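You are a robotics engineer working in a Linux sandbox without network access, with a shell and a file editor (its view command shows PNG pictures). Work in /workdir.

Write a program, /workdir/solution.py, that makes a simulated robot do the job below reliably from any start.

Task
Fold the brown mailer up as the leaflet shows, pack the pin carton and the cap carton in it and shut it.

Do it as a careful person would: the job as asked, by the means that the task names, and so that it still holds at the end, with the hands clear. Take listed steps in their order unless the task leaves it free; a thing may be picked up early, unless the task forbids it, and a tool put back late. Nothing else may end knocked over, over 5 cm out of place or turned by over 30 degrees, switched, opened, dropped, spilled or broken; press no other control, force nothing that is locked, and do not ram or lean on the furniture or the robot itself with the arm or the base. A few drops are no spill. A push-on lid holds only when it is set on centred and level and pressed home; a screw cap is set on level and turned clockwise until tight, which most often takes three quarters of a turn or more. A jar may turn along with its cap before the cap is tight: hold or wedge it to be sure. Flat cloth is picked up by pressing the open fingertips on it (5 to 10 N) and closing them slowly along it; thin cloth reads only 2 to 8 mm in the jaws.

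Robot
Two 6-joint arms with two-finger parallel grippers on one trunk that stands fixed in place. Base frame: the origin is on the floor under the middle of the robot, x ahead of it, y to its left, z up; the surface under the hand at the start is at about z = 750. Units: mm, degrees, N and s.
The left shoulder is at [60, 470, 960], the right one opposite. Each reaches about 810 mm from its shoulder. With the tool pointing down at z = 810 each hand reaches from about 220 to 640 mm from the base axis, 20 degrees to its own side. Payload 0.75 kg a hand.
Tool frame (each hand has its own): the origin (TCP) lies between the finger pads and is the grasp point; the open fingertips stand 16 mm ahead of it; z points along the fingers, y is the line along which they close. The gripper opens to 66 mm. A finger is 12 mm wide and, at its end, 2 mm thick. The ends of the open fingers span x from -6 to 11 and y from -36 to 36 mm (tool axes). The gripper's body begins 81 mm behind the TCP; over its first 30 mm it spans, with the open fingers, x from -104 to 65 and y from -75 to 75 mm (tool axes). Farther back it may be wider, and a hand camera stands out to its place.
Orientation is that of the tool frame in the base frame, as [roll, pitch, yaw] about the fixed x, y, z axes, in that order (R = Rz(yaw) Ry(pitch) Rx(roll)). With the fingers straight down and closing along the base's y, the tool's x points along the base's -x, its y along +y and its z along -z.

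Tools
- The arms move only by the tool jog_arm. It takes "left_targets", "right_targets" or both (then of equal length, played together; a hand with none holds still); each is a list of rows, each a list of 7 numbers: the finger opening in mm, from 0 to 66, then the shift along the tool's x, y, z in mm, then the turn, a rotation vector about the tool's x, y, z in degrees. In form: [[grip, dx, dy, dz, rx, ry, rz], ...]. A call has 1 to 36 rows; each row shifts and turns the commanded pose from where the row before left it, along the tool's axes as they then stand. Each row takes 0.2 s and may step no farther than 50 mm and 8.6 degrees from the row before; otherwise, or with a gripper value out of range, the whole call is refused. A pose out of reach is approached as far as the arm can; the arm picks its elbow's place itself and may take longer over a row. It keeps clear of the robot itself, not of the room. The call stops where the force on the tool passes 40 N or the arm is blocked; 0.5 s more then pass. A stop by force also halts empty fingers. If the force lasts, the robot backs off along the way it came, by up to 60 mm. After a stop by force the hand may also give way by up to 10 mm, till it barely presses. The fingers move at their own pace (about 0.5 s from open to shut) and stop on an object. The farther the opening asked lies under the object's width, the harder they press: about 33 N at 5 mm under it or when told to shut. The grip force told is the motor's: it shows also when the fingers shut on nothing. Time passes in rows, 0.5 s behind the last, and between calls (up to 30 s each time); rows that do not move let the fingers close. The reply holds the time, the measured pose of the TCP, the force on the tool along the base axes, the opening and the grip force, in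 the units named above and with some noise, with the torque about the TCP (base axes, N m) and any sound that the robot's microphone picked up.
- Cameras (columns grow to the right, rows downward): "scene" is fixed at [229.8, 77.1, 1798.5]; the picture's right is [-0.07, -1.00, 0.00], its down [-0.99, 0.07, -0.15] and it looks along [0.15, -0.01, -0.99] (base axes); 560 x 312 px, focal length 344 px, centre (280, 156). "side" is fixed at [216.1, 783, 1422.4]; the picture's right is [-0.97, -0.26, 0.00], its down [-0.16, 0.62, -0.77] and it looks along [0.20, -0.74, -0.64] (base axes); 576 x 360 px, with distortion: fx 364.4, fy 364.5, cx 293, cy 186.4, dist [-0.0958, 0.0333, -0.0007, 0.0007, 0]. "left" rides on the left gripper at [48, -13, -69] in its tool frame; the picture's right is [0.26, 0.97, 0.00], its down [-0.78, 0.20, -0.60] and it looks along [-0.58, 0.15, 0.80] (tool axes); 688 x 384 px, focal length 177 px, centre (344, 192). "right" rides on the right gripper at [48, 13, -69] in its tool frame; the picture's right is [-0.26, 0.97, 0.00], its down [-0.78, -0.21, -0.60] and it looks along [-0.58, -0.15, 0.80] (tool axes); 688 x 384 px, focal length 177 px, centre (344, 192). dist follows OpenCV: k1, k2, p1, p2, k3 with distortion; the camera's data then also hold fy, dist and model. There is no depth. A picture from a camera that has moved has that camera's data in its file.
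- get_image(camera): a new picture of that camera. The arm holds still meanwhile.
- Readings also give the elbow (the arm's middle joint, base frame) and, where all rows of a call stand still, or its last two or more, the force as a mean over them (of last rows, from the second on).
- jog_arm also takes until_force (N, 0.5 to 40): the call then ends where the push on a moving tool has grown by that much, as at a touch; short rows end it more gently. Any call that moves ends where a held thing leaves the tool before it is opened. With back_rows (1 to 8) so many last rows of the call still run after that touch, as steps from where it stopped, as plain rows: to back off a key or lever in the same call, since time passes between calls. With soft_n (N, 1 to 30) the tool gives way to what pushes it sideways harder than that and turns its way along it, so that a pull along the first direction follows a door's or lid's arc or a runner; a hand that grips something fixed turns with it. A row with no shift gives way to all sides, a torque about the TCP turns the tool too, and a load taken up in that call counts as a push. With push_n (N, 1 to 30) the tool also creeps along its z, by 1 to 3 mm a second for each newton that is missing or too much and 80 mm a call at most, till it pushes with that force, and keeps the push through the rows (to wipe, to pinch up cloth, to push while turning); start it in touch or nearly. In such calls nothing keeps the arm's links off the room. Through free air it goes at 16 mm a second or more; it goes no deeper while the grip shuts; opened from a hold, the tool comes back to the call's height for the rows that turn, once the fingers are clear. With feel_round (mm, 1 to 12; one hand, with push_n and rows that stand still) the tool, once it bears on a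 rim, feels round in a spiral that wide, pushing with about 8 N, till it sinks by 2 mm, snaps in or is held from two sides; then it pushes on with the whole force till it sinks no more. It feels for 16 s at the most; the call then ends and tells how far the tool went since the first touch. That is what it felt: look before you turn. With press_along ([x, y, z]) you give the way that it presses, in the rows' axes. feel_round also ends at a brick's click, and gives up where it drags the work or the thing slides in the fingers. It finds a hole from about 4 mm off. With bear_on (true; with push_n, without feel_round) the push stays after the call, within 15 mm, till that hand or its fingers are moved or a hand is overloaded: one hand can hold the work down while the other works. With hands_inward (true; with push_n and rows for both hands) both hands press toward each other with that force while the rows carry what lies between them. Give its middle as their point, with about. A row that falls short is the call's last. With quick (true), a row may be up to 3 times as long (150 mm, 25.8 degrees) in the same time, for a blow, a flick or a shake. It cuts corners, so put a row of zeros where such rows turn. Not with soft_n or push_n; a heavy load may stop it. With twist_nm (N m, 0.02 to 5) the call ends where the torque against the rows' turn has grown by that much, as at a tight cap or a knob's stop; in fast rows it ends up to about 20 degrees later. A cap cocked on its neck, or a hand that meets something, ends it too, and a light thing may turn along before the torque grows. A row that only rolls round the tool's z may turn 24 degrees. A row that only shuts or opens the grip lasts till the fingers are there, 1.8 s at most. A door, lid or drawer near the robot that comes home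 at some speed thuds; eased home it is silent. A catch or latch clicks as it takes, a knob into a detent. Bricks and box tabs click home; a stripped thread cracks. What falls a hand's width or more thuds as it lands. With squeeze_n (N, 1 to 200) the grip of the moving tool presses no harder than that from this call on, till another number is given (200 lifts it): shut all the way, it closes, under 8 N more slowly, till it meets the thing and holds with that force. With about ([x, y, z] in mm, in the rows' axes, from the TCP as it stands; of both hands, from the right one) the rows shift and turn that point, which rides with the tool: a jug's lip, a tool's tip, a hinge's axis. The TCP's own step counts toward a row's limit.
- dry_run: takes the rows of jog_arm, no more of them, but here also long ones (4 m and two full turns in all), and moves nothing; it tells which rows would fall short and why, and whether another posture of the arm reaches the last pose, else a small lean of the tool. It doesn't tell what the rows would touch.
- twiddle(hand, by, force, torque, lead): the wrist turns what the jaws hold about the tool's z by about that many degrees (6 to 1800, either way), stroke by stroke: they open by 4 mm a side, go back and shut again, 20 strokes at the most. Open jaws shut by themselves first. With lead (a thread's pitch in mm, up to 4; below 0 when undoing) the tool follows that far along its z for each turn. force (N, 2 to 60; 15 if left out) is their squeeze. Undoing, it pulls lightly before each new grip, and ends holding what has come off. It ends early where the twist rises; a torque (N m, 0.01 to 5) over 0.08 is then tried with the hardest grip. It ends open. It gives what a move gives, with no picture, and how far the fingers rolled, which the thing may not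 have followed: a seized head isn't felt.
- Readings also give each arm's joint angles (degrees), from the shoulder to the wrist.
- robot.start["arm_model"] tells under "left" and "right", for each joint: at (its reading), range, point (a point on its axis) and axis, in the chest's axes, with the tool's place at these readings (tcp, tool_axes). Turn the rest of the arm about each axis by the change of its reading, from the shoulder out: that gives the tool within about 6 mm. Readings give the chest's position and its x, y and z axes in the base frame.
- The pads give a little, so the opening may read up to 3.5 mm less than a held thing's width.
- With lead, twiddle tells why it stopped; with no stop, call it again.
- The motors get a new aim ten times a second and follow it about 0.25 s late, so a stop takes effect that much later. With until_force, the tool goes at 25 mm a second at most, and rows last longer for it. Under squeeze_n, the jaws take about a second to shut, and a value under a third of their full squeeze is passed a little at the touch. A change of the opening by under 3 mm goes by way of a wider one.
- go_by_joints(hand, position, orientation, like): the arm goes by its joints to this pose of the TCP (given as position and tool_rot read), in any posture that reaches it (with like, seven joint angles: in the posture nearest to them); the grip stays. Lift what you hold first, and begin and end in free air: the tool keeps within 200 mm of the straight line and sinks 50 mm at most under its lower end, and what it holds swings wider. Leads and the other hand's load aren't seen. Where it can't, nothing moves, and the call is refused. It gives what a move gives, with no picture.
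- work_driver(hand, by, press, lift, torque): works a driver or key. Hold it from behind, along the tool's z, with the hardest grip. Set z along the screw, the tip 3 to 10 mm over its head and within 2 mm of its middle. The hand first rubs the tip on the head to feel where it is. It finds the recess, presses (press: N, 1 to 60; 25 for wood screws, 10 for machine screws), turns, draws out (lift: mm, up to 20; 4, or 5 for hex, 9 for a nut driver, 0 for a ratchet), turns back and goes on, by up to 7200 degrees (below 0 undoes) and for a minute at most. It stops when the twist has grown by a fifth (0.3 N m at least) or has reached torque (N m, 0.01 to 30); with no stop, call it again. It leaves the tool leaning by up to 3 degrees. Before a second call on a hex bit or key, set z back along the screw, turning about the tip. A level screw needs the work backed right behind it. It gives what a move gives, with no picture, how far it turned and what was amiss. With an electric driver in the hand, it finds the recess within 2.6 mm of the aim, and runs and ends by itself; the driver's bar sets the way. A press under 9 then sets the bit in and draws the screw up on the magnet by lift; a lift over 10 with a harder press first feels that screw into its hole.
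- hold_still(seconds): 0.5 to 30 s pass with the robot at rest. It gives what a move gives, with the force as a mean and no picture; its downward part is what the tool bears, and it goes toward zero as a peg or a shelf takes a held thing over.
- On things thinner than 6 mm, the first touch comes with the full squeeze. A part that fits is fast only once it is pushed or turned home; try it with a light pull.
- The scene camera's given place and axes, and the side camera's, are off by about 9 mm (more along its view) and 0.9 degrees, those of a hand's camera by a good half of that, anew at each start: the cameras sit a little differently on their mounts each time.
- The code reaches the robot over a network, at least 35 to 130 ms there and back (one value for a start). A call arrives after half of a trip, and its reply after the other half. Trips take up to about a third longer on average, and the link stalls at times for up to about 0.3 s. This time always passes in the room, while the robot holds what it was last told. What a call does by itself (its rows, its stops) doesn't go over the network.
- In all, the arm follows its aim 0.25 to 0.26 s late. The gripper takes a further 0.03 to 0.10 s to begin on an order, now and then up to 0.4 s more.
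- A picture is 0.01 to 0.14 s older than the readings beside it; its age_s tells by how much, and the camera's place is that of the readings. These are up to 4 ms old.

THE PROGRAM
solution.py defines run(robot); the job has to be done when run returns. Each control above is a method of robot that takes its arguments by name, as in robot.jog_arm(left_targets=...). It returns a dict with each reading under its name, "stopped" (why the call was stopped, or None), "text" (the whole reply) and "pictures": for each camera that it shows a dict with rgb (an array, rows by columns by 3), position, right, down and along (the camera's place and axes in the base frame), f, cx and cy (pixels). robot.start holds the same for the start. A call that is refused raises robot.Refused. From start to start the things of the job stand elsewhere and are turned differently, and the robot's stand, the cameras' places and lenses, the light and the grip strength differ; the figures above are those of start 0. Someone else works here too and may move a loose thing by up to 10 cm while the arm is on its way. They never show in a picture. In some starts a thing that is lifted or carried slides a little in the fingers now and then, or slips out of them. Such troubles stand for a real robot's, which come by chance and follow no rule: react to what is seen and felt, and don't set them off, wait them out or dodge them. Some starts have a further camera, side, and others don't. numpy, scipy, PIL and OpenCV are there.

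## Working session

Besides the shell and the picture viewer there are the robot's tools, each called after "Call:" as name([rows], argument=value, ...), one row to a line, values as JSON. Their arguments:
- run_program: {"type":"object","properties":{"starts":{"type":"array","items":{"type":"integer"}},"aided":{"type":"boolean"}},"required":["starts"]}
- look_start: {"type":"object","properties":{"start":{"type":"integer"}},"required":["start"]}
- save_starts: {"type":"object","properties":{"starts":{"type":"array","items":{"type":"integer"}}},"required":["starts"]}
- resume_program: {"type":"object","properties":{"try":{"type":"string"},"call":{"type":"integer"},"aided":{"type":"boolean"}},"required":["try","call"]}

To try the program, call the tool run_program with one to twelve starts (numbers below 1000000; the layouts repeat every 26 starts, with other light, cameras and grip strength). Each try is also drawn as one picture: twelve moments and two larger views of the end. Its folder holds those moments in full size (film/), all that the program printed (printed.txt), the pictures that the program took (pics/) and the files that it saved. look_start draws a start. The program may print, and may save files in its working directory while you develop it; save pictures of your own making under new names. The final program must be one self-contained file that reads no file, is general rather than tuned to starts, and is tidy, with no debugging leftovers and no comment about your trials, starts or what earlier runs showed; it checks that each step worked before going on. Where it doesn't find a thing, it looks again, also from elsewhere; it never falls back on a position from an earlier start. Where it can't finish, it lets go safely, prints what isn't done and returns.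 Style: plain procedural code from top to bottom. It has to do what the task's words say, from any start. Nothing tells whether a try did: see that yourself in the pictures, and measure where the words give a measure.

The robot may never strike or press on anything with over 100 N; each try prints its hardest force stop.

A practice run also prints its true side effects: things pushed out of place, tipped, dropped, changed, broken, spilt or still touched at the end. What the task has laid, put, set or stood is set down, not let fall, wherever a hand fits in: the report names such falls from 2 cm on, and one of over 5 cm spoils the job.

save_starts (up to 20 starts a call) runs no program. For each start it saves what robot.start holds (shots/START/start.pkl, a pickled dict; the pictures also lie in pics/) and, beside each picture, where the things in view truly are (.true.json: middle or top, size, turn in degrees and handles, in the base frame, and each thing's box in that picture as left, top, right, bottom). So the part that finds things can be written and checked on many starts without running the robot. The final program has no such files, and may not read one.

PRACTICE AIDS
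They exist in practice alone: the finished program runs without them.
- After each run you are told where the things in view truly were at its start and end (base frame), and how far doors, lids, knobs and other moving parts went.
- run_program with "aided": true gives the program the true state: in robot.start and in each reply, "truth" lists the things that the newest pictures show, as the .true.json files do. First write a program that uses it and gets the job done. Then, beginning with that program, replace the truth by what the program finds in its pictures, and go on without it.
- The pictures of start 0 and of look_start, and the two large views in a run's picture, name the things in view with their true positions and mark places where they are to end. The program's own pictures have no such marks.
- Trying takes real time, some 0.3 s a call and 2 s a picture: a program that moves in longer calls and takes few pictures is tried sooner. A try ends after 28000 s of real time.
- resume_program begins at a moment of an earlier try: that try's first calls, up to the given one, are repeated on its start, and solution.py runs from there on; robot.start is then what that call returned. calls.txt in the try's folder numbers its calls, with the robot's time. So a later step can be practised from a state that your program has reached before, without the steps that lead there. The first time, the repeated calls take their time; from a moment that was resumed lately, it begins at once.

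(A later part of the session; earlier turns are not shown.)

```bash
cd /workdir && wc -l src/*.py && cat src/a_core.py
```

```text
  311 src/a_core.py
  358 src/b_see.py
  420 src/c_fold.py
  208 src/d_pack.py
  151 src/e_shut.py
   67 src/f_main.py
   90 src/z_dev.py
 1605 total
import re

import numpy as np
import cv2
from scipy.ndimage import map_coordinates
from scipy.optimize import least_squares
from scipy.spatial.transform import Rotation

# ---------------------------------------------------------------- the arms

TABLE = 750.0
UPPER_ARM, FOREARM, HAND = 305.9, 300.0, 199.8
SIDE = {'left': 1, 'right': -1}
OTHER = {'left': 'right', 'right': 'left'}
GIVE = np.array([1.2, 0.22, 0.23, 4.0, 1.2, 4.0])           # degrees a joint yields per N m
GRIPPER = np.array([(x, side * y, z) for x, y, z in ((-25, 60, -50), (28, 60, -50), (-20, 76, -72), (22, 76, -72), (65, 22, -72),
                                                     (-110, 22, -93)) for side in (1, -1)], float)
UP = np.array([0.0, 0.0, 1.0])
STATE = {}


class Trouble(Exception):
    """A step did not work."""


def turn(vector):
    return Rotation.from_rotvec(np.array(vector, float), degrees=True).as_matrix()


def turn_of(matrix):
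    return Rotation.from_matrix(matrix).as_rotvec(degrees=True)


def heading(degrees):
    return np.array([np.cos(np.radians(degrees)), np.sin(np.radians(degrees)), 0.0])


def shoulder(hand):
    return np.array([60.0, 470.0 * SIDE[hand], 960.0])


def forward(hand, q):
    """TCP pose at the joint angles q, with a point on each joint's axis and the axis itself."""
    waist = turn([0, 0, q[0]])
    elbow = shoulder(hand) + UPPER_ARM * (waist @ turn([0, q[1] + 11.31 - 90, 0]))[:, 0]
    fore = waist @ turn([0, q[1] + q[2] - 90, 0])
    wrist = elbow + FOREARM * fore[:, 0]
    rolled = fore @ turn([q[3], 0, 0])
    end = rolled @ turn([0, q[4], 0]) @ turn([q[5], 0, 0])
    points = np.array([shoulder(hand), shoulder(hand), elbow, wrist, wrist, wrist])
    axes = np.array([UP, waist[:, 1], waist[:, 1], fore[:, 0], rolled[:, 1], end[:, 0]])
    return wrist + HAND * end[:, 0], np.stack([-end[:, 2], end[:, 1], end[:, 0]], 1), points, axes


def inverse(hand, position, rotation):
    """Joint angles for a TCP pose, elbow up and wrist bent down."""
    wrist = position - HAND * rotation[:, 2] - shoulder(hand)
    reach = min(np.linalg.norm(wrist), UPPER_ARM + FOREARM - 0.01)
    rise = np.degrees(np.arctan2(wrist[2], np.hypot(wrist[0], wrist[1])))
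    upper = rise + np.degrees(np.arccos((UPPER_ARM ** 2 + reach ** 2 - FOREARM ** 2) / (2 * UPPER_ARM * reach)))
    lower = rise - np.degrees(np.arccos((FOREARM ** 2 + reach ** 2 - UPPER_ARM ** 2) / (2 * FOREARM * reach)))
    waist = np.degrees(np.arctan2(wrist[1], wrist[0]))
    m = (turn([0, 0, waist]) @ turn([0, -lower, 0])).T @ np.stack([rotation[:, 2], rotation[:, 1], -rotation[:, 0]], 1)
    bends = np.degrees([np.arctan2(m[1, 0], -m[2, 0]), np.arccos(np.clip(m[0, 0], -1, 1)), np.arctan2(m[0, 1], m[0, 2])])
    return np.array([waist, 90 - 11.31 - upper, upper + 11.31 - lower, *bends])


def slack(hand, q):
    """How far each joint sags from its aim under the arm's weight, and how far it trails when moving, in degrees."""
    position, _, points, axes = forward(hand, q)
    elbow, wrist = points[2], points[3]
    weights = [(7.8, (points[0] + elbow) / 2), (7.4, (elbow + wrist) / 2), (7.8, (wrist + position) / 2 - 15 * axes[5])]
    at_shoulder, at_elbow = (sum(weight * np.cross(UP, centre - points[joint]) @ axes[joint] / 1000
                                 for weight, centre in weights[joint - 1:]) for joint in (1, 2))
    return (np.array([0, 0.171 * at_shoulder, 0.15 * at_elbow, 0, 0.05, 0]),
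            np.array([0.25, 0.1 * at_shoulder, 0.15 * at_elbow, 0.12, 0.12, 0.3]))


def comfortable(q):
    return q[1] < 68 and 22 < q[2] < 172 and abs(q[3]) < 168 and 10 < q[4] < 120 and abs(q[5]) < 168


def within_reach(hand, point, rotation):
    """Whether a fingertip pose of the base frame is easy on the joints and keeps the gripper clear of the robot's own stand."""
    q = inverse(hand, point - rotation @ fingertip(0, 0), rotation)
    position, axes = forward(hand, q - STATE[hand]['offsets'])[:2]
    corners = position + GRIPPER @ axes.T
    return (comfortable(q) and q[2] > 36 and 17 < q[4] < 112 and abs(q[5]) < 155
            and np.linalg.norm(np.maximum(corners[:, ::2] - (180, 865), 0), axis=1).min() > 25)


def read_pose(hand):
    reply = STATE['reply']
    return np.array(reply[hand + '_position']), Rotation.from_euler('xyz', reply[hand + '_tool_rot'], degrees=True).as_matrix()


def true_joints(hand):
    return inverse(hand, *read_pose(hand)) + STATE[hand]['offsets']


def to_base(point, box=None):
    x, y, yaw = STATE['box'] if box is None else box
    return np.array([x, y, TABLE]) + turn([0, 0, yaw]) @ np.array(point, float)


def to_box(point):
    x, y, yaw = STATE['box']
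    return turn([0, 0, -yaw]) @ (np.array(point, float) - [x, y, TABLE])


def box_axes():
    return turn([0, 0, STATE['box'][2]])


def tilted(towards, lean, camera=180):
    """Tool orientation in the mailer's axes: camera towards one heading, then the body leaning towards another."""
    x = heading(camera)
    return turn(lean * heading(towards + 90)) @ np.stack([x, np.cross(x, UP), -UP], 1)


def own(hand, towards, lean, camera):
    """A tool orientation given for the left hand, mirrored for the right one."""
    return tilted(SIDE[hand] * towards, lean, SIDE[hand] * camera)


def fingertip(finger, grip):
    """The end of one finger (finger is +1 or -1 along the tool's y), or the point between both (0), in tool axes."""
    return np.array([3.0, finger * (grip / 2 + 1), 16.0])


def where(hand, finger=0):
    """Where a fingertip is now, in the mailer's frame."""
    position, rotation = forward(hand, true_joints(hand))[:2]
    return to_box(position + rotation @ fingertip(finger, STATE['reply'][hand + '_grip_width']))


def opening(hand):
    return STATE['reply'][hand + '_grip_width']


def send(control, **arguments):
    try:
        reply = STATE['reply'] = getattr(STATE['robot'], control)(**arguments)
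    except STATE['robot'].Refused as refusal:
        raise Trouble('%s was refused: %s' % (control, refusal))
    if 'heard: click' in reply['text']:
        STATE['locked'].add(STATE['locking'])
    return reply


def require(condition, complaint):
    if not condition:
        raise Trouble(complaint)


def aim_again(hand, aim):
    """Set a hand's commanded pose outright; after a stop the robot has put it wherever the hand was."""
    q = inverse(hand, *aim)
    flip = -SIDE[hand]
    return not send('go_by_joints', hand=hand, position=aim[0].tolist(),
                    orientation=Rotation.from_matrix(aim[1]).as_euler('xyz', degrees=True).tolist(),
                    like=[float(v) for v in (flip * q[0], q[1], 0, q[2], flip * q[3], q[4], flip * q[5])])['stopped']


def take_aim():
    """Make sure of both hands' commanded poses, from which all rows count."""
    for hand in SIDE:
        require(any(aim_again(hand, STATE[hand]['aim']) for _ in range(3)), 'the %s arm is blocked' % hand)


def note_stop():
    """After a stop the robot aims at where its hands are."""
    for hand in SIDE:
        STATE[hand].update(aim=read_pose(hand), goal=forward(hand, true_joints(hand))[:2], push=np.zeros(3))


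def play(paths):
    """Send one arm, or both together, through lists of (joint angles, finger opening)."""
    rows = {hand: [] for hand in paths}
    aims = [{hand: STATE[hand]['aim'] for hand in SIDE}]
    for stations in zip(*paths.values()):
        steps = {}
        for hand, (q, grip) in zip(paths, stations):
            position, rotation = forward(hand, q)[:2]
            steps[hand] = (grip, position - aims[-1][hand][0], turn_of(aims[-1][hand][1].T @ rotation))
        parts = 1 + int(max(max(np.linalg.norm(shift) / 48, np.linalg.norm(twist) / 8.4) for _, shift, twist in steps.values()))
        for _ in range(parts):
            aims.append(dict(aims[-1]))
            for hand, (grip, shift, twist) in steps.items():
                position, rotation = aims[-1][hand]
                rows[hand].append([float(v) for v in (grip, *(rotation.T @ shift / parts), *(twist / parts))])
                aims[-1][hand] = (position + shift / parts, rotation @ turn(twist / parts))
    done = 0
    try:
        while done < len(aims) - 1:
            reply = send('jog_arm', **{hand + '_targets': rows[hand][done:done + 36] for hand in paths})
            if 'left the tool' in (reply['stopped'] or ''):
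                require(not any(STATE[hand]['holds'] == 'carton' for hand in paths), 'a carton slipped out of the fingers')
                done += int(re.search(r'row (\d+)', reply['stopped']).group(1))
                tell('lost', list(paths)[0])
                require(any(all(aim_again(hand, aims[done][hand]) for hand in SIDE) for _ in range(5)), 'the arms did not go on')
            else:
                require(not reply['stopped'], reply['stopped'])
                require('out of reach' not in reply['text'], 'a pose was out of reach')
                done += 36
    except Trouble:
        note_stop()
        raise
    for hand in paths:
        STATE[hand]['aim'] = aims[-1][hand]


def jump(hand, point, rotation, finger=0, grip=None):
    """Go by the joints, through free air, to put a fingertip at a point of the mailer's frame."""
    arm = STATE[hand]
    grip = arm['grip'] if grip is None else grip
    rotation = box_axes() @ rotation
    position = to_base(point) - rotation @ fingertip(finger, grip)
    q = inverse(hand, position, rotation)
    DEVHOOK(hand, q, None)
    require(comfortable(q), 'the %s hand cannot reach there' % hand)
    first, last = inverse(hand, *arm['aim']), q - arm['offsets'] - slack(hand, q)[0]
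    count = int(max(np.linalg.norm(position - arm['goal'][0]) / 40, np.linalg.norm(last - first) / 7.5)) + 2
    arm.update(goal=(position, rotation), grip=grip, push=np.zeros(3))
    play({hand: [(each, grip) for each in np.linspace(first, last, count + 1)[1:]]})


def way(point=None, rotation=None, grip=None, push=None):
    """A waypoint in the mailer's frame; what is left out stays as it was. push is the force to exert there."""
    return point, rotation, grip, push


def plan(hand, ways, finger=0, pace=20.0):
    """The path that leads a fingertip through the waypoints, pace mm a row, making up for the joints' sag, friction and give."""
    arm = STATE[hand]
    position, rotation = arm['goal']
    grip, push = arm['grip'], arm['push']
    stations = []
    for point, new_rotation, new_grip, new_push in ways:
        start = position + rotation @ fingertip(finger, grip)
        shift = np.zeros(3) if point is None else to_base(point) - start
        twist = np.zeros(3) if new_rotation is None else turn_of(box_axes() @ new_rotation @ rotation.T)
        widen = 0 if new_grip is None else new_grip - grip
        more = np.zeros(3) if new_push is None else box_axes() @ np.array(new_push, float) - push
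        count = int(np.ceil(max(np.linalg.norm(shift) / pace, np.linalg.norm(twist) / min(6, pace / 1.5),
                                np.linalg.norm(more) / 4, abs(widen) / (pace if finger else 30), 0.1)))
        for share in np.arange(1, count + 1) / count:
            turned = turn(share * twist) @ rotation
            tip = start + share * shift
            width = float(np.clip(grip + share * widen, 0, 66))
            stations.append((tip - turned @ fingertip(finger, width), turned, width, push + share * more, tip))
        position, rotation, grip, push = stations[-1][:4]
    DEVHOOK(hand, stations, finger)
    before = inverse(hand, *arm['goal']) if arm['push'].any() else true_joints(hand)
    drive = np.zeros(6)
    path = []
    for position, rotation, grip, push, tip in stations:
        q = inverse(hand, position, rotation)
        require(comfortable(q), 'the %s hand cannot reach there' % hand)
        points, axes = forward(hand, q)[2:]
        drive = np.clip(drive + (q - before) / 0.12, -1, 1)
        sag, trail = slack(hand, q)
        settled = q - arm['offsets'] - sag + GIVE * (np.cross(tip - points, push) * axes).sum(1) / 1000
        path.append((settled + drive * trail, grip))
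        before = q
    arm.update(goal=(position, rotation), grip=grip, push=push)
    return path + [path[-1], (settled, grip)]


def move(hand, ways, finger=0, pace=20.0):
    play({hand: plan(hand, ways, finger, pace)})


def lag(hand):
    """How far the fingertips are from where they were sent, in the mailer's axes."""
    position, rotation = STATE[hand]['goal']
    return where(hand) - to_box(position + rotation @ fingertip(0, 0))


def backwards(hand):
    return -box_axes().T @ STATE[hand]['goal'][1][:, 2]


def pause(seconds):
    send('hold_still', seconds=seconds)


def rest(hand):
    """Take a hand up and out to its own side, where it hides nothing."""
    point = np.array([300.0, 520 * SIDE[hand], TABLE + 230])
    if np.linalg.norm(to_base(where(hand)) - point) > 50:
        jump(hand, to_box(point), box_axes().T @ tilted(0, 0))


def release(hand):
    """Open the fingers a little and draw them back along their own line."""
    STATE[hand]['holds'] = None
    move(hand, [way(push=np.zeros(3)), way(grip=min(66, opening(hand) + 26)), way(), way(where(hand) + 75 * backwards(hand)),
                way(where(hand) + 130 * backwards(hand))])


def wake(robot):
    STATE.clear()
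    STATE.update(robot=robot, reply=robot.start, box=np.zeros(3), angles={}, locking=None, locked=set())
    for hand in SIDE:
        picture = robot.start['pictures'][hand]
        position, rotation = read_pose(hand)
        axes = np.stack([picture['right'], picture['down'], picture['along']], 1)
        STATE[hand] = dict(offsets=np.zeros(6), mount=np.zeros(6), aim=(position, rotation), goal=(position, rotation), grip=66.0,
                           push=np.zeros(3), holds=None,
                           camera=(rotation.T @ (np.array(picture['position']) - position), rotation.T @ axes))
```

```bash
cd /workdir && cat src/c_fold.py
```

```text
# ---------------------------------------------------------------- handling the card

HOME = np.array([378.0, 0.0, 0.0])                          # where both arms reach all of the box


def on_flap(crease, outwards, radius, degrees, behind=0.0):
    """A point of a flap that is hinged on the table at crease and lay towards outwards; behind is off its outer face."""
    return np.array([*crease, CARD / 2]) + swing(outwards, degrees, radius, -behind)


def swing(outwards, degrees, along=0.0, across=0.0):
    """A vector given along a rising flap, from its crease outwards, and across it, the way it folds."""
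    out, cos, sin = heading(outwards), np.cos(np.radians(degrees)), np.sin(np.radians(degrees))
    return along * (cos * out + sin * UP) + across * (cos * UP - sin * out)


def on_panel(panel, point, angles, behind=0.0):
    """Where a point of the flat blank is at these fold angles; behind is off the panel's outer face."""
    rotation, origin = panel_poses(angles)[panel]
    return rotation @ [*point, -behind] + origin


def handle(panel, point, inwards, angles, flip=1):
    """The pose of a hand that pinches a panel at a point of the flat blank, fingers pointing towards inwards."""
    rotation, origin = panel_poses(angles)[panel]
    along = heading(inwards)
    return rotation @ [*point, CARD / 2] + origin, rotation @ np.stack([np.cross(flip * UP, along), flip * UP, along], 1)


def hold(hand, spot, rotation, force):
    """Press the fingertips on the card, so that it stays put while the other hand folds."""
    spot = np.array([*spot, CARD])
    move(hand, [way(spot + 10 * UP - 25 * rotation[:, 2], rotation, 0)], pace=35)
    move(hand, [way(spot + 8 * UP)], pace=12)
    move(hand, [way(spot, push=-force * UP)], pace=3); tell('hold', hand)


def let_go(hand, rise=70):
    move(hand, [way(push=np.zeros(3)), way(where(hand) + 10 * UP), way(where(hand) + 10 * UP + rise * backwards(hand))], pace=15)


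def pin_floor(hand):
    rotation = own(hand, 92, 46, 180)
    jump(hand, (15, 170 * SIDE[hand], 95), rotation, grip=0)
    move(hand, [way((20, 120 * SIDE[hand], 45), rotation)], pace=30)
    hold(hand, (21, 67 * SIDE[hand]), rotation, 15)


def pin_side(hand):
    rotation = own(hand, 90, 46, 180)
    jump(hand, (0, 190 * SIDE[hand], 90), rotation, grip=0)
    hold(hand, (0, 131 * SIDE[hand]), rotation, 19)


def pinch(hand, panel):
    move(hand, [way(grip=12), way(grip=0), way(), way()], pace=10); tell('pinch ' + panel, hand)
    require(opening(hand) > 1, 'the %s is not in the fingers' % panel)


def drag(goal, tolerance):
    """Press both hands on the flat blank, either side of its middle, and slide it over the table to goal = (x, y, yaw)."""
    spots = {hand: np.array([80, 105 * side, CARD]) for hand, side in SIDE.items()}
    postures = [(65, 18, 180), (85, 33, 180), (115, 28, 180), (100, 40, 180)]
    for _ in range(3):
        if np.abs((STATE['box'] - goal) / tolerance).max() < 1:
            return
        leans = {}
        for hand in SIDE:
            easy = [each for each in (own(hand, *posture) for posture in postures)
                    if all(within_reach(hand, to_base(spots[hand] + rise * UP, box), each)
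                           for box in np.linspace(STATE['box'], goal, 5) for rise in (0, 40))]
            require(easy, 'the mailer lies out of reach')
            leans[hand] = easy[0]
            jump(hand, spots[hand] + (0, 50 * SIDE[hand], 110), box_axes().T @ leans[hand], grip=0)
        check_place()
        for hand in SIDE:
            hold(hand, spots[hand][:2], box_axes().T @ leans[hand], 10)
        touched = {hand: where(hand) for hand in SIDE}
        boxes = np.linspace(STATE['box'], goal, 3 + int(np.linalg.norm((STATE['box'] - goal) * (1, 1, 2.4)) / 7))
        paths, pulls = {}, {}
        for hand in SIDE:
            points = np.array([to_box(to_base(spots[hand], box)) for box in boxes])
            pulls[hand] = [4.2 * step / np.linalg.norm(step) - 10 * UP for step in np.diff(points, axis=0)]
            paths[hand] = plan(hand, [way(push=pulls[hand][0])] + [way(point, push=pull) for point, pull in zip(points[1:], pulls[hand])])
        play(paths)
        STATE['box'] = np.array(goal, float); tell('dragged', 'left'); tell('', 'right')
        short = {hand: np.clip(touched[hand] - where(hand), -15, 15) * (1, 1, 0) for hand in SIDE}
        play({hand: plan(hand, [way(spots[hand] + share * short[hand]) for share in (0.4, 0.8, 1.2)] + [way(), way()]
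                         + [way(spots[hand], push=-10 * UP)], pace=30) for hand in SIDE}); tell('dragged', 'left'); tell('', 'right')
        for hand in SIDE:
            let_go(hand, 90)
            jump(hand, (0, 280 * SIDE[hand], 170), own(hand, 90, 30, 180))
        locate()
    require(np.abs((STATE['box'] - goal) / tolerance).max() < 1.6, 'the mailer did not slide into place')


def lid_grasp(hand, back=0):
    """The pose that pinches the upright lid from the side, or holds it leaning back by so many degrees."""
    angles = {**STATE['angles'], 'back wall': angle('back wall') - back}
    return handle('lid', (160, 58 * SIDE[hand]), -108 * SIDE[hand], angles, SIDE[hand])


def pinch_lid(hand):
    point, rotation = lid_grasp(hand)
    jump(hand, point - 170 * rotation[:, 2], rotation, grip=50)
    check_place()
    move(hand, [way(*lid_grasp(hand))], pace=20)
    pinch(hand, 'lid')


def leave_lid(hand):
    move(hand, [way(grip=50), way(), way(where(hand) + 170 * backwards(hand))], pace=20)


def slide_by_lid(goal, tolerance):
    """Slide the mailer by its upright lid to goal = (x, y, yaw)."""
    for _ in range(3):
        if np.abs((STATE['box'] - goal) / tolerance).max() < 1:
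            return
        hand = 'left' if STATE['box'][1] > -40 else 'right'
        pinch_lid(hand)
        STATE['box'] = np.array(goal, float)
        point, rotation = lid_grasp(hand)
        move(hand, [way(point + UP, rotation)], pace=9); tell('slid', hand)
        leave_lid(hand)
        locate()
    require(np.abs((STATE['box'] - goal) / tolerance).max() < 1.6, 'the mailer did not slide into place')


def peel(hand, crease, outwards, length, rotation, force):
    """Bend a flat flap up a little: the lower fingertip slides along the table, leans on its edge and lifts it by friction.

    Tells whether the flap was up already, so that the fingertip went under it."""
    out = heading(outwards)
    finger = -1 if rotation[2, 1] > 0 else 1
    edge = on_flap(crease, outwards, length + 1, 0)
    move(hand, [way(edge + 10 * out + 30 * UP, rotation, 66)], finger, pace=35)
    move(hand, [way(edge + 10 * out + 6 * UP)], finger, pace=12)
    move(hand, [way(edge + 9 * out - UP, push=-3 * UP)], finger, pace=3); tell('down', hand, finger)
    bias = (where(hand, finger) - edge)[2] * UP
    move(hand, [way(edge + bias, push=-3 * UP - 2.5 * out), way(push=-2.5 * UP - (force + 1.5) * out)], finger, pace=3); tell('edge', hand, finger)
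    gap = (where(hand, finger) - edge) @ out
    if gap > -20:
        bias += np.clip(gap, -4, 4) * out
        move(hand, [way(edge + bias), way(edge + bias + 4 * UP, push=-force * out)], finger, pace=1); tell('lift', hand, finger)
        move(hand, [way(on_flap(crease, outwards, length + 1, each) + bias, push=swing(outwards, each, -force, 1))
                    for each in range(8, 49, 4)], finger, pace=2.5); tell('peel %.1f' % gap, hand, finger)
        pause(2)
    move(hand, [way(push=np.zeros(3)), way(on_flap(crease, outwards, length + 18, 36))], finger, pace=10); tell('set %.1f' % gap, hand, finger)
    return gap <= -20


# ---------------------------------------------------------------- the back and front walls

def swing_back_wall():
    """The right hand takes the lid by its wing and swings lid and back wall far over; card keeps only part of a fold.

    On the way it bends the wing straight again, so that the side flap can pass it later."""
    def grasp(degrees, inwards):
        angles = {'back wall': degrees, 'lid': np.interp(degrees, [50, 130], [0, -8]),
                  'right wing': np.interp(degrees, [0, 70, 85], [45, 0, -14])}
        return handle('right wing', (170, -87), inwards, angles, -1)

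    jump('left', (150, 60, 110), tilted(90, 40))
    jump('right', (173, -150, 110), tilted(-90, 35), -1)
    check_place()
    hold('left', (168, 20), tilted(90, 40), 18)
    peel('right', (175, -76.9), -90, 49.5, tilted(-90, 35), 7)
    move('right', [way((160, -170, 90))], -1)
    point, rotation = grasp(0, 80)
    jump('right', (160, -170, 90), rotation, 1)
    move('right', [way((168, -143, 8))], 1, pace=15)
    move('right', [way((168, -138, 2)), way((170, -105, 2)), way((170, -95, 4)), way((170, -86, 7))], 1, pace=5); tell('under', 'right', 1)
    require(np.linalg.norm(lag('right')) < 15, 'the wing did not come up')
    move('right', [way(grip=10)], 1, pace=7)
    move('right', [way(point, rotation, 0), way(), way()], pace=5); tell('clamp', 'right')
    require(opening('right') > 1, 'the wing is not in the fingers')
    let_go('left')
    pin_side('left')
    move('right', [way(*grasp(each, 80)) for each in range(5, 26, 5)]
         + [way(grip=10), way(), way(), way(*grasp(30, 110)), way(grip=0), way(), way()]
         + [way(*grasp(each, 110), push=swing(0, each, 0, each / 70)) for each in range(35, 136, 5)], pace=11); tell('140', 'right')
    pause(6)
    move('right', [way(*grasp(each, 110), push=np.zeros(3)) for each in range(130, 76, -5)] + [way(grip=40), way((60, -190, 160))], pace=15); tell('back', 'right')
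    STATE['angles'].update({'back wall': 72, 'right wing': 0})


def behind_back_wall(hand, degrees, b=66, behind=4, rise=0, force=0):
    """The waypoint at which the shut fingers bear on the back wall from behind, just under the lid."""
    towards, lean = (np.interp(degrees, [80, 105, 140], values) for values in ([58, 48, 40], [61, 48, 30]))
    point = on_panel('back wall', (102, SIDE[hand] * b), {'back wall': degrees}, behind) + rise * UP
    return way(point, own(hand, towards, lean, 172), 0, swing(0, degrees, 0, force))


def get_behind_back_wall(hand):
    start = min(angle('back wall'), 78)
    jump(hand, (20, 240 * SIDE[hand], 130), own(hand, 70, 50, 180), grip=0)
    move(hand, [behind_back_wall(hand, start, *each) for each in ((190, 18, 30), (120, 16), (66, 12))], pace=25); tell('behind', hand)
    return start


def leave_back_wall(hand):
    move(hand, [behind_back_wall(hand, 82, *each) for each in ((66, 12), (130, 18), (200, 20, 50))], pace=15); tell('back', hand)


def press_back_wall():
    """Press the back wall over from behind, farther than the lid can lever it."""
    start = get_behind_back_wall('right')
    move('right', [behind_back_wall('right', each, force=each / 100) for each in np.linspace(start, 139, 11)], pace=6); tell('140', 'right')
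    move('right', [way(where('right') + swing(0, 140, 0, 10), push=swing(0, 158, 0, 14))], pace=3); tell('147', 'right')
    pause(25)
    move('right', [behind_back_wall('right', each) for each in range(140, 85, -6)], pace=15)
    leave_back_wall('right')
    STATE['angles'].update({'back wall': 86, 'left back ear': -10, 'right back ear': -10})


def prop_back_wall(hand):
    """Nudge the back wall upright; a fold that has been pushed open stays slack until then."""
    get_behind_back_wall(hand)
    move(hand, [behind_back_wall(hand, 84), behind_back_wall(hand, 94, force=1)], pace=4); tell('prop', hand)
    move(hand, [behind_back_wall(hand, 82)], pace=2)
    leave_back_wall(hand)
    STATE['angles']['back wall'] = 87


def raise_back_wall():
    stands = [one_of('back wall', 0, 20, 40, 55, 70, 80, 88)]
    locate(None, stands)
    if angle('back wall') < 30:
        STATE['angles'] = {}
        drag((max(326, STATE['first x'] - 50), 0, 0), (10, 14, 4))
        swing_back_wall()
    else:
        pin_side('left')
    locate('right', stands)
    require(angle('back wall') > 30, 'the back wall did not come up')
    press_back_wall()
    locate('right', stands)
    require(angle('back wall') > 78, 'the back wall springs back too far')
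    let_go('left')


def wedge_front_wall():
    """Tip the mailer back by its lid, put the right hand's lower fingertip under the front wall and pin the floor down again."""
    rotation = tilted(180, 24, -90)
    pinch_lid('left')
    jump('right', (-110, -150, 130), rotation, 1, 66)
    move('right', [way((-120, 24, 85))], 1, pace=40)
    move('left', [way(*lid_grasp('left', each)) for each in range(5, 31, 5)], pace=6); tell('tipped', 'left')
    move('right', [way((-120, 24, 35)), way((-114, 24, 17)), way((-97, 24, 13))], 1, pace=8); tell('under', 'right', 1)
    move('left', [way(*lid_grasp('left', each)) for each in range(25, 4, -5)], pace=5); tell('lowered', 'left')
    leave_lid('left')
    pin_floor('left')


def swing_front_wall():
    crease = (-51.5, 24)

    def at(degrees, force):
        lean, grip = (np.interp(degrees, [20, 40, 70, 115], values) for values in ([24, 30, 38, 50], [66, 66, 55, 26]))
        return way(on_flap(crease, 180, 47, degrees), tilted(180, lean, -90), grip, swing(180, degrees, 0, force))

    move('right', [at(each, each / 70) for each in range(20, 46, 5)], 1, pace=5); tell('45', 'right', 1)
    move('right', [at(each, each / 70) for each in range(50, 141, 5)] + [at(143, 6)], 1, pace=7); tell('140', 'right', 1)
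    pause(9)
    move('right', [at(140, 0), way(on_flap(crease, 180, 52, 115, 2), grip=50), way(on_flap(crease, 180, 60, 80, 6), grip=66),
                   way((-90, 10, 110)), way((-80, -150, 140))], 1, pace=12); tell('front', 'right', 1)


def raise_front_wall():
    stands = [one_of('front wall', 0, 25, 45, 60, 75, 87)]
    locate(None, stands)
    slide_by_lid((416, 5, 0), (9, 15, 5))
    locate('right', stands)
    wedge_front_wall()
    swing_front_wall()
    locate('right', stands)
    require(angle('front wall') > 78, 'the front wall does not stand')
    STATE['angles'].update({'left front ear': -8, 'right front ear': -8})
    let_go('left', 130)
    rest('left')


# ---------------------------------------------------------------- the ears and the side walls

def press_down(hand, force, home):
    """With a wall in the fingers: slide the box home if it has strayed, and press it on the table."""
    if np.abs((STATE['box'] - home) / (10, 12, 3.5)).max() > 1:
        position, rotation = STATE[hand]['goal']
        point, rotation = to_box(position + rotation @ fingertip(0, 0)), box_axes().T @ rotation
        STATE['box'] = home
        move(hand, [way(point, rotation)], pace=7)
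    move(hand, [way(push=-force * UP)]); tell('press', hand)


def front_wall_grasp(hand, degrees):
    point, rotation = handle('front wall', (-88, 34 * SIDE[hand]), -32 * SIDE[hand], {'front wall': degrees}, SIDE[hand])
    return point + 16 * rotation[:, 2], rotation


def clamp_front_wall(hand, degrees):
    """Pinch the front wall from above and press it down, which holds the box and leaves its inside free."""
    if STATE[hand]['holds'] != 'front wall':
        free_hand(OTHER[hand])
        locate()
        point, rotation = front_wall_grasp(hand, 86)
        jump(hand, point - 146 * rotation[:, 2] - (10, 0, 0), rotation, grip=50)
        check_place()
        move(hand, [way(point - 86 * rotation[:, 2] - (6, 0, 0), rotation)], pace=30)
        move(hand, [way(point)], pace=15)
        pinch(hand, 'front wall')
        STATE[hand]['holds'] = 'front wall'
        press_down(hand, 19, HOME)
    move(hand, [way(*front_wall_grasp(hand, degrees))], pace=2)
    STATE['angles']['front wall'] = degrees


def free_hand(hand):
    if STATE[hand]['holds']:
        release(hand)
    rest(hand)


def fold_ear(hand, end):
    panel, side = hand + ' %s ear' % end, SIDE[hand]

    def at(degrees, behind=4, shift=(0, 0, 0)):
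        radius = np.interp(degrees, [30, 80, 110, 145], [31, 26, 30, 38])
        spot = (51.5 + np.interp(degrees, [-10, 60, 150], [10, 19, 13]) if end == 'back' else -65, side * (84.8 + radius))
        towards = np.interp(degrees, [0, 60], [78, 106])
        rotation = own(hand, towards, 54, towards - 3) if end == 'back' else own(hand, np.interp(degrees, [0, 60], [98, 90]), 47, 195)
        return way(on_panel(panel, spot, {**STATE['angles'], panel: degrees}, behind) + np.array(shift) * [1, side, 1], rotation, 0)

    jump(hand, *at(-20, 30, (0, 120, 90))[:2], grip=0)
    move(hand, [at(-20, 30, (0, 80, 45)), at(-20, 30, (0, 40, 8)), at(-20, 30, (0, 9, 0))], pace=30)
    for first in range(-18, 120, 56):
        move(hand, [at(each) for each in range(first, first + 57, 8)], pace=7); tell('%d' % (first + 56), hand)
        require(np.linalg.norm(lag(hand)) < 17, 'the %s jams' % panel)
    STATE['angles'][panel] = 85
    pause(7)
    move(hand, [at(125, 6), at(105, 7), at(85, 8), at(76, 12, (0, 12, 2)), at(76, 12, (0, 80, 55)), at(76, 12, (0, 120, 100))], pace=12); tell(panel, hand)


def fold_ears(hand):
    ears = [one_of(hand + ' %s ear' % end, 85, 10, -10) for end in ('back', 'front')]
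    clamp_front_wall(OTHER[hand], 86)
    locate(hand, ears)
    if angle('back wall') < 81:
        prop_back_wall(hand)
    for end in ('back', 'front'):
        if angle(hand + ' %s ear' % end) < 50:
            fold_ear(hand, end)
    locate(hand, ears)
    require(all(angle(hand + ' %s ear' % end) > 50 for end in ('back', 'front')), 'an ear still stands out')


def side_wall(hand, outer, top, inner):
    return {hand + ' outer wall': outer, hand + ' wall top': top, hand + ' inner wall': inner}


def side_wall_way(hand, b, z, lean, tilt, grip):
    """A waypoint of the fingertip that bears on the side flap; once the wall is up, the other one goes down outside it."""
    return way((tilt / 4, SIDE[hand] * b, z), turn([0, -tilt, 0]) @ own(hand, 90, lean, 180), grip)


def lift_side_wall(hand):
    """Get the fingertips under the side flap and push it up and over the ears."""
    side = SIDE[hand]
    jump(hand, (-22, 260 * side, 110), own(hand, 90, 33, 180), grip=66)
    require(any(peel(hand, (-26, 152 * side), 90 * side, 58, own(hand, 90, 30, 180), 5) for _ in range(4)), 'the side flap lies flat')
    move(hand, [way((-10, 230 * side, 40), own(hand, 90, 44, 180), 0), way((-10, 224 * side, 6))], -side, pace=15)
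    move(hand, [way((-8, 220 * side, 2.5)), way((0, 201 * side, 2.5))], -side, pace=4); tell('low', hand, -side)
    move(hand, [side_wall_way(hand, *each) for each in ((200, 6, 46, 0, 0), (189, 35, 46, 0, 0), (162, 67, 46, 0, 0), (118, 84, 48, 0, 0),
                                                        (89, 78, 48, 0, 55), (75, 70, 48, 0, 50), (52, 66, 35, 6, 45))], -side, pace=7); tell('over', hand, -side)
    require(np.linalg.norm(lag(hand)) < 16, 'the side flap caught on something')
    choose([take('scene'), take(hand)], [side_wall(hand, 90, 50, 30), side_wall(hand, 0, 0, 0)])
    require(angle(hand + ' outer wall') > 0, 'the side flap did not come up')


def lock_side_wall(hand):
    """Comb the inner wall down, pinch both and rock the hand: outwards lifts the tab over the floor, inwards presses it into its slot."""
    side = SIDE[hand]

    def at(lean, width, grip=0, height=24):
        return way((11, side * (89.5 - width / 2), height), turn([-side * lean, 0, 0]) @ turn([0, -36, 0]) @ tilted(0, 0), grip)

    STATE['locking'] = hand
    for each in ((54, 54, 27, 14, 38), (60, 42, 20, 22, 30), (67, 34, 11, 31, 21)):
        move(hand, [side_wall_way(hand, *each)], -side, pace=5); tell('comb', hand, -side)
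    move(hand, [at(6, 28, 28, 26), at(0, 24, 24)], pace=5)
    move(hand, [way(grip=0), way(), way(), way()], pace=30); tell('pinch', hand)
    for out, back in ((5, -7), (10, -10), (12, -12)):
        move(hand, [at(out, 13)], pace=3); tell('out', hand)
        if opening(hand) < 14:
            move(hand, [at(0, 10), at(back, 10)], pace=3); tell('in', hand)
        if hand in STATE['locked']:
            break
    move(hand, [at(0, 10), at(0, 10, 30), at(5, 10, 30, 55), at(18, 6, 30, 78), way((-15, side * 150, 130))], pace=15); tell('locked', hand)


def roll_side_wall(hand):
    stands = [[side_wall(hand, *each) for each in ((88, 82, 98), (80, 45, 100), (55, 35, 40), (50, 5, 3), (25, 10, 15), (0, 0, 0))],
              one_of(hand + ' wing', 0, 20, 45, 75)]
    clamp_front_wall(OTHER[hand], 91)
    locate(hand, stands)
    if angle(hand + ' outer wall') < 70:
        STATE['locked'].discard(hand)
        if angle('back wall') < 87 and not STATE['locked']:
            prop_back_wall(hand)
        lift_side_wall(hand)
    elif hand not in STATE['locked']:
        point, rotation, grip, _ = side_wall_way(hand, 54, 54, 27, 14, 38)
        jump(hand, (-25, 130 * SIDE[hand], 130), rotation, -SIDE[hand], grip)
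        move(hand, [way(point + 30 * UP)], -SIDE[hand])
    if hand not in STATE['locked']:
        lock_side_wall(hand)
        locate(hand, stands)
    require(hand in STATE['locked'] and angle(hand + ' outer wall') > 70, 'its tab did not click home')
    STATE['angles'].update(side_wall(hand, 90, 82, 98))
```

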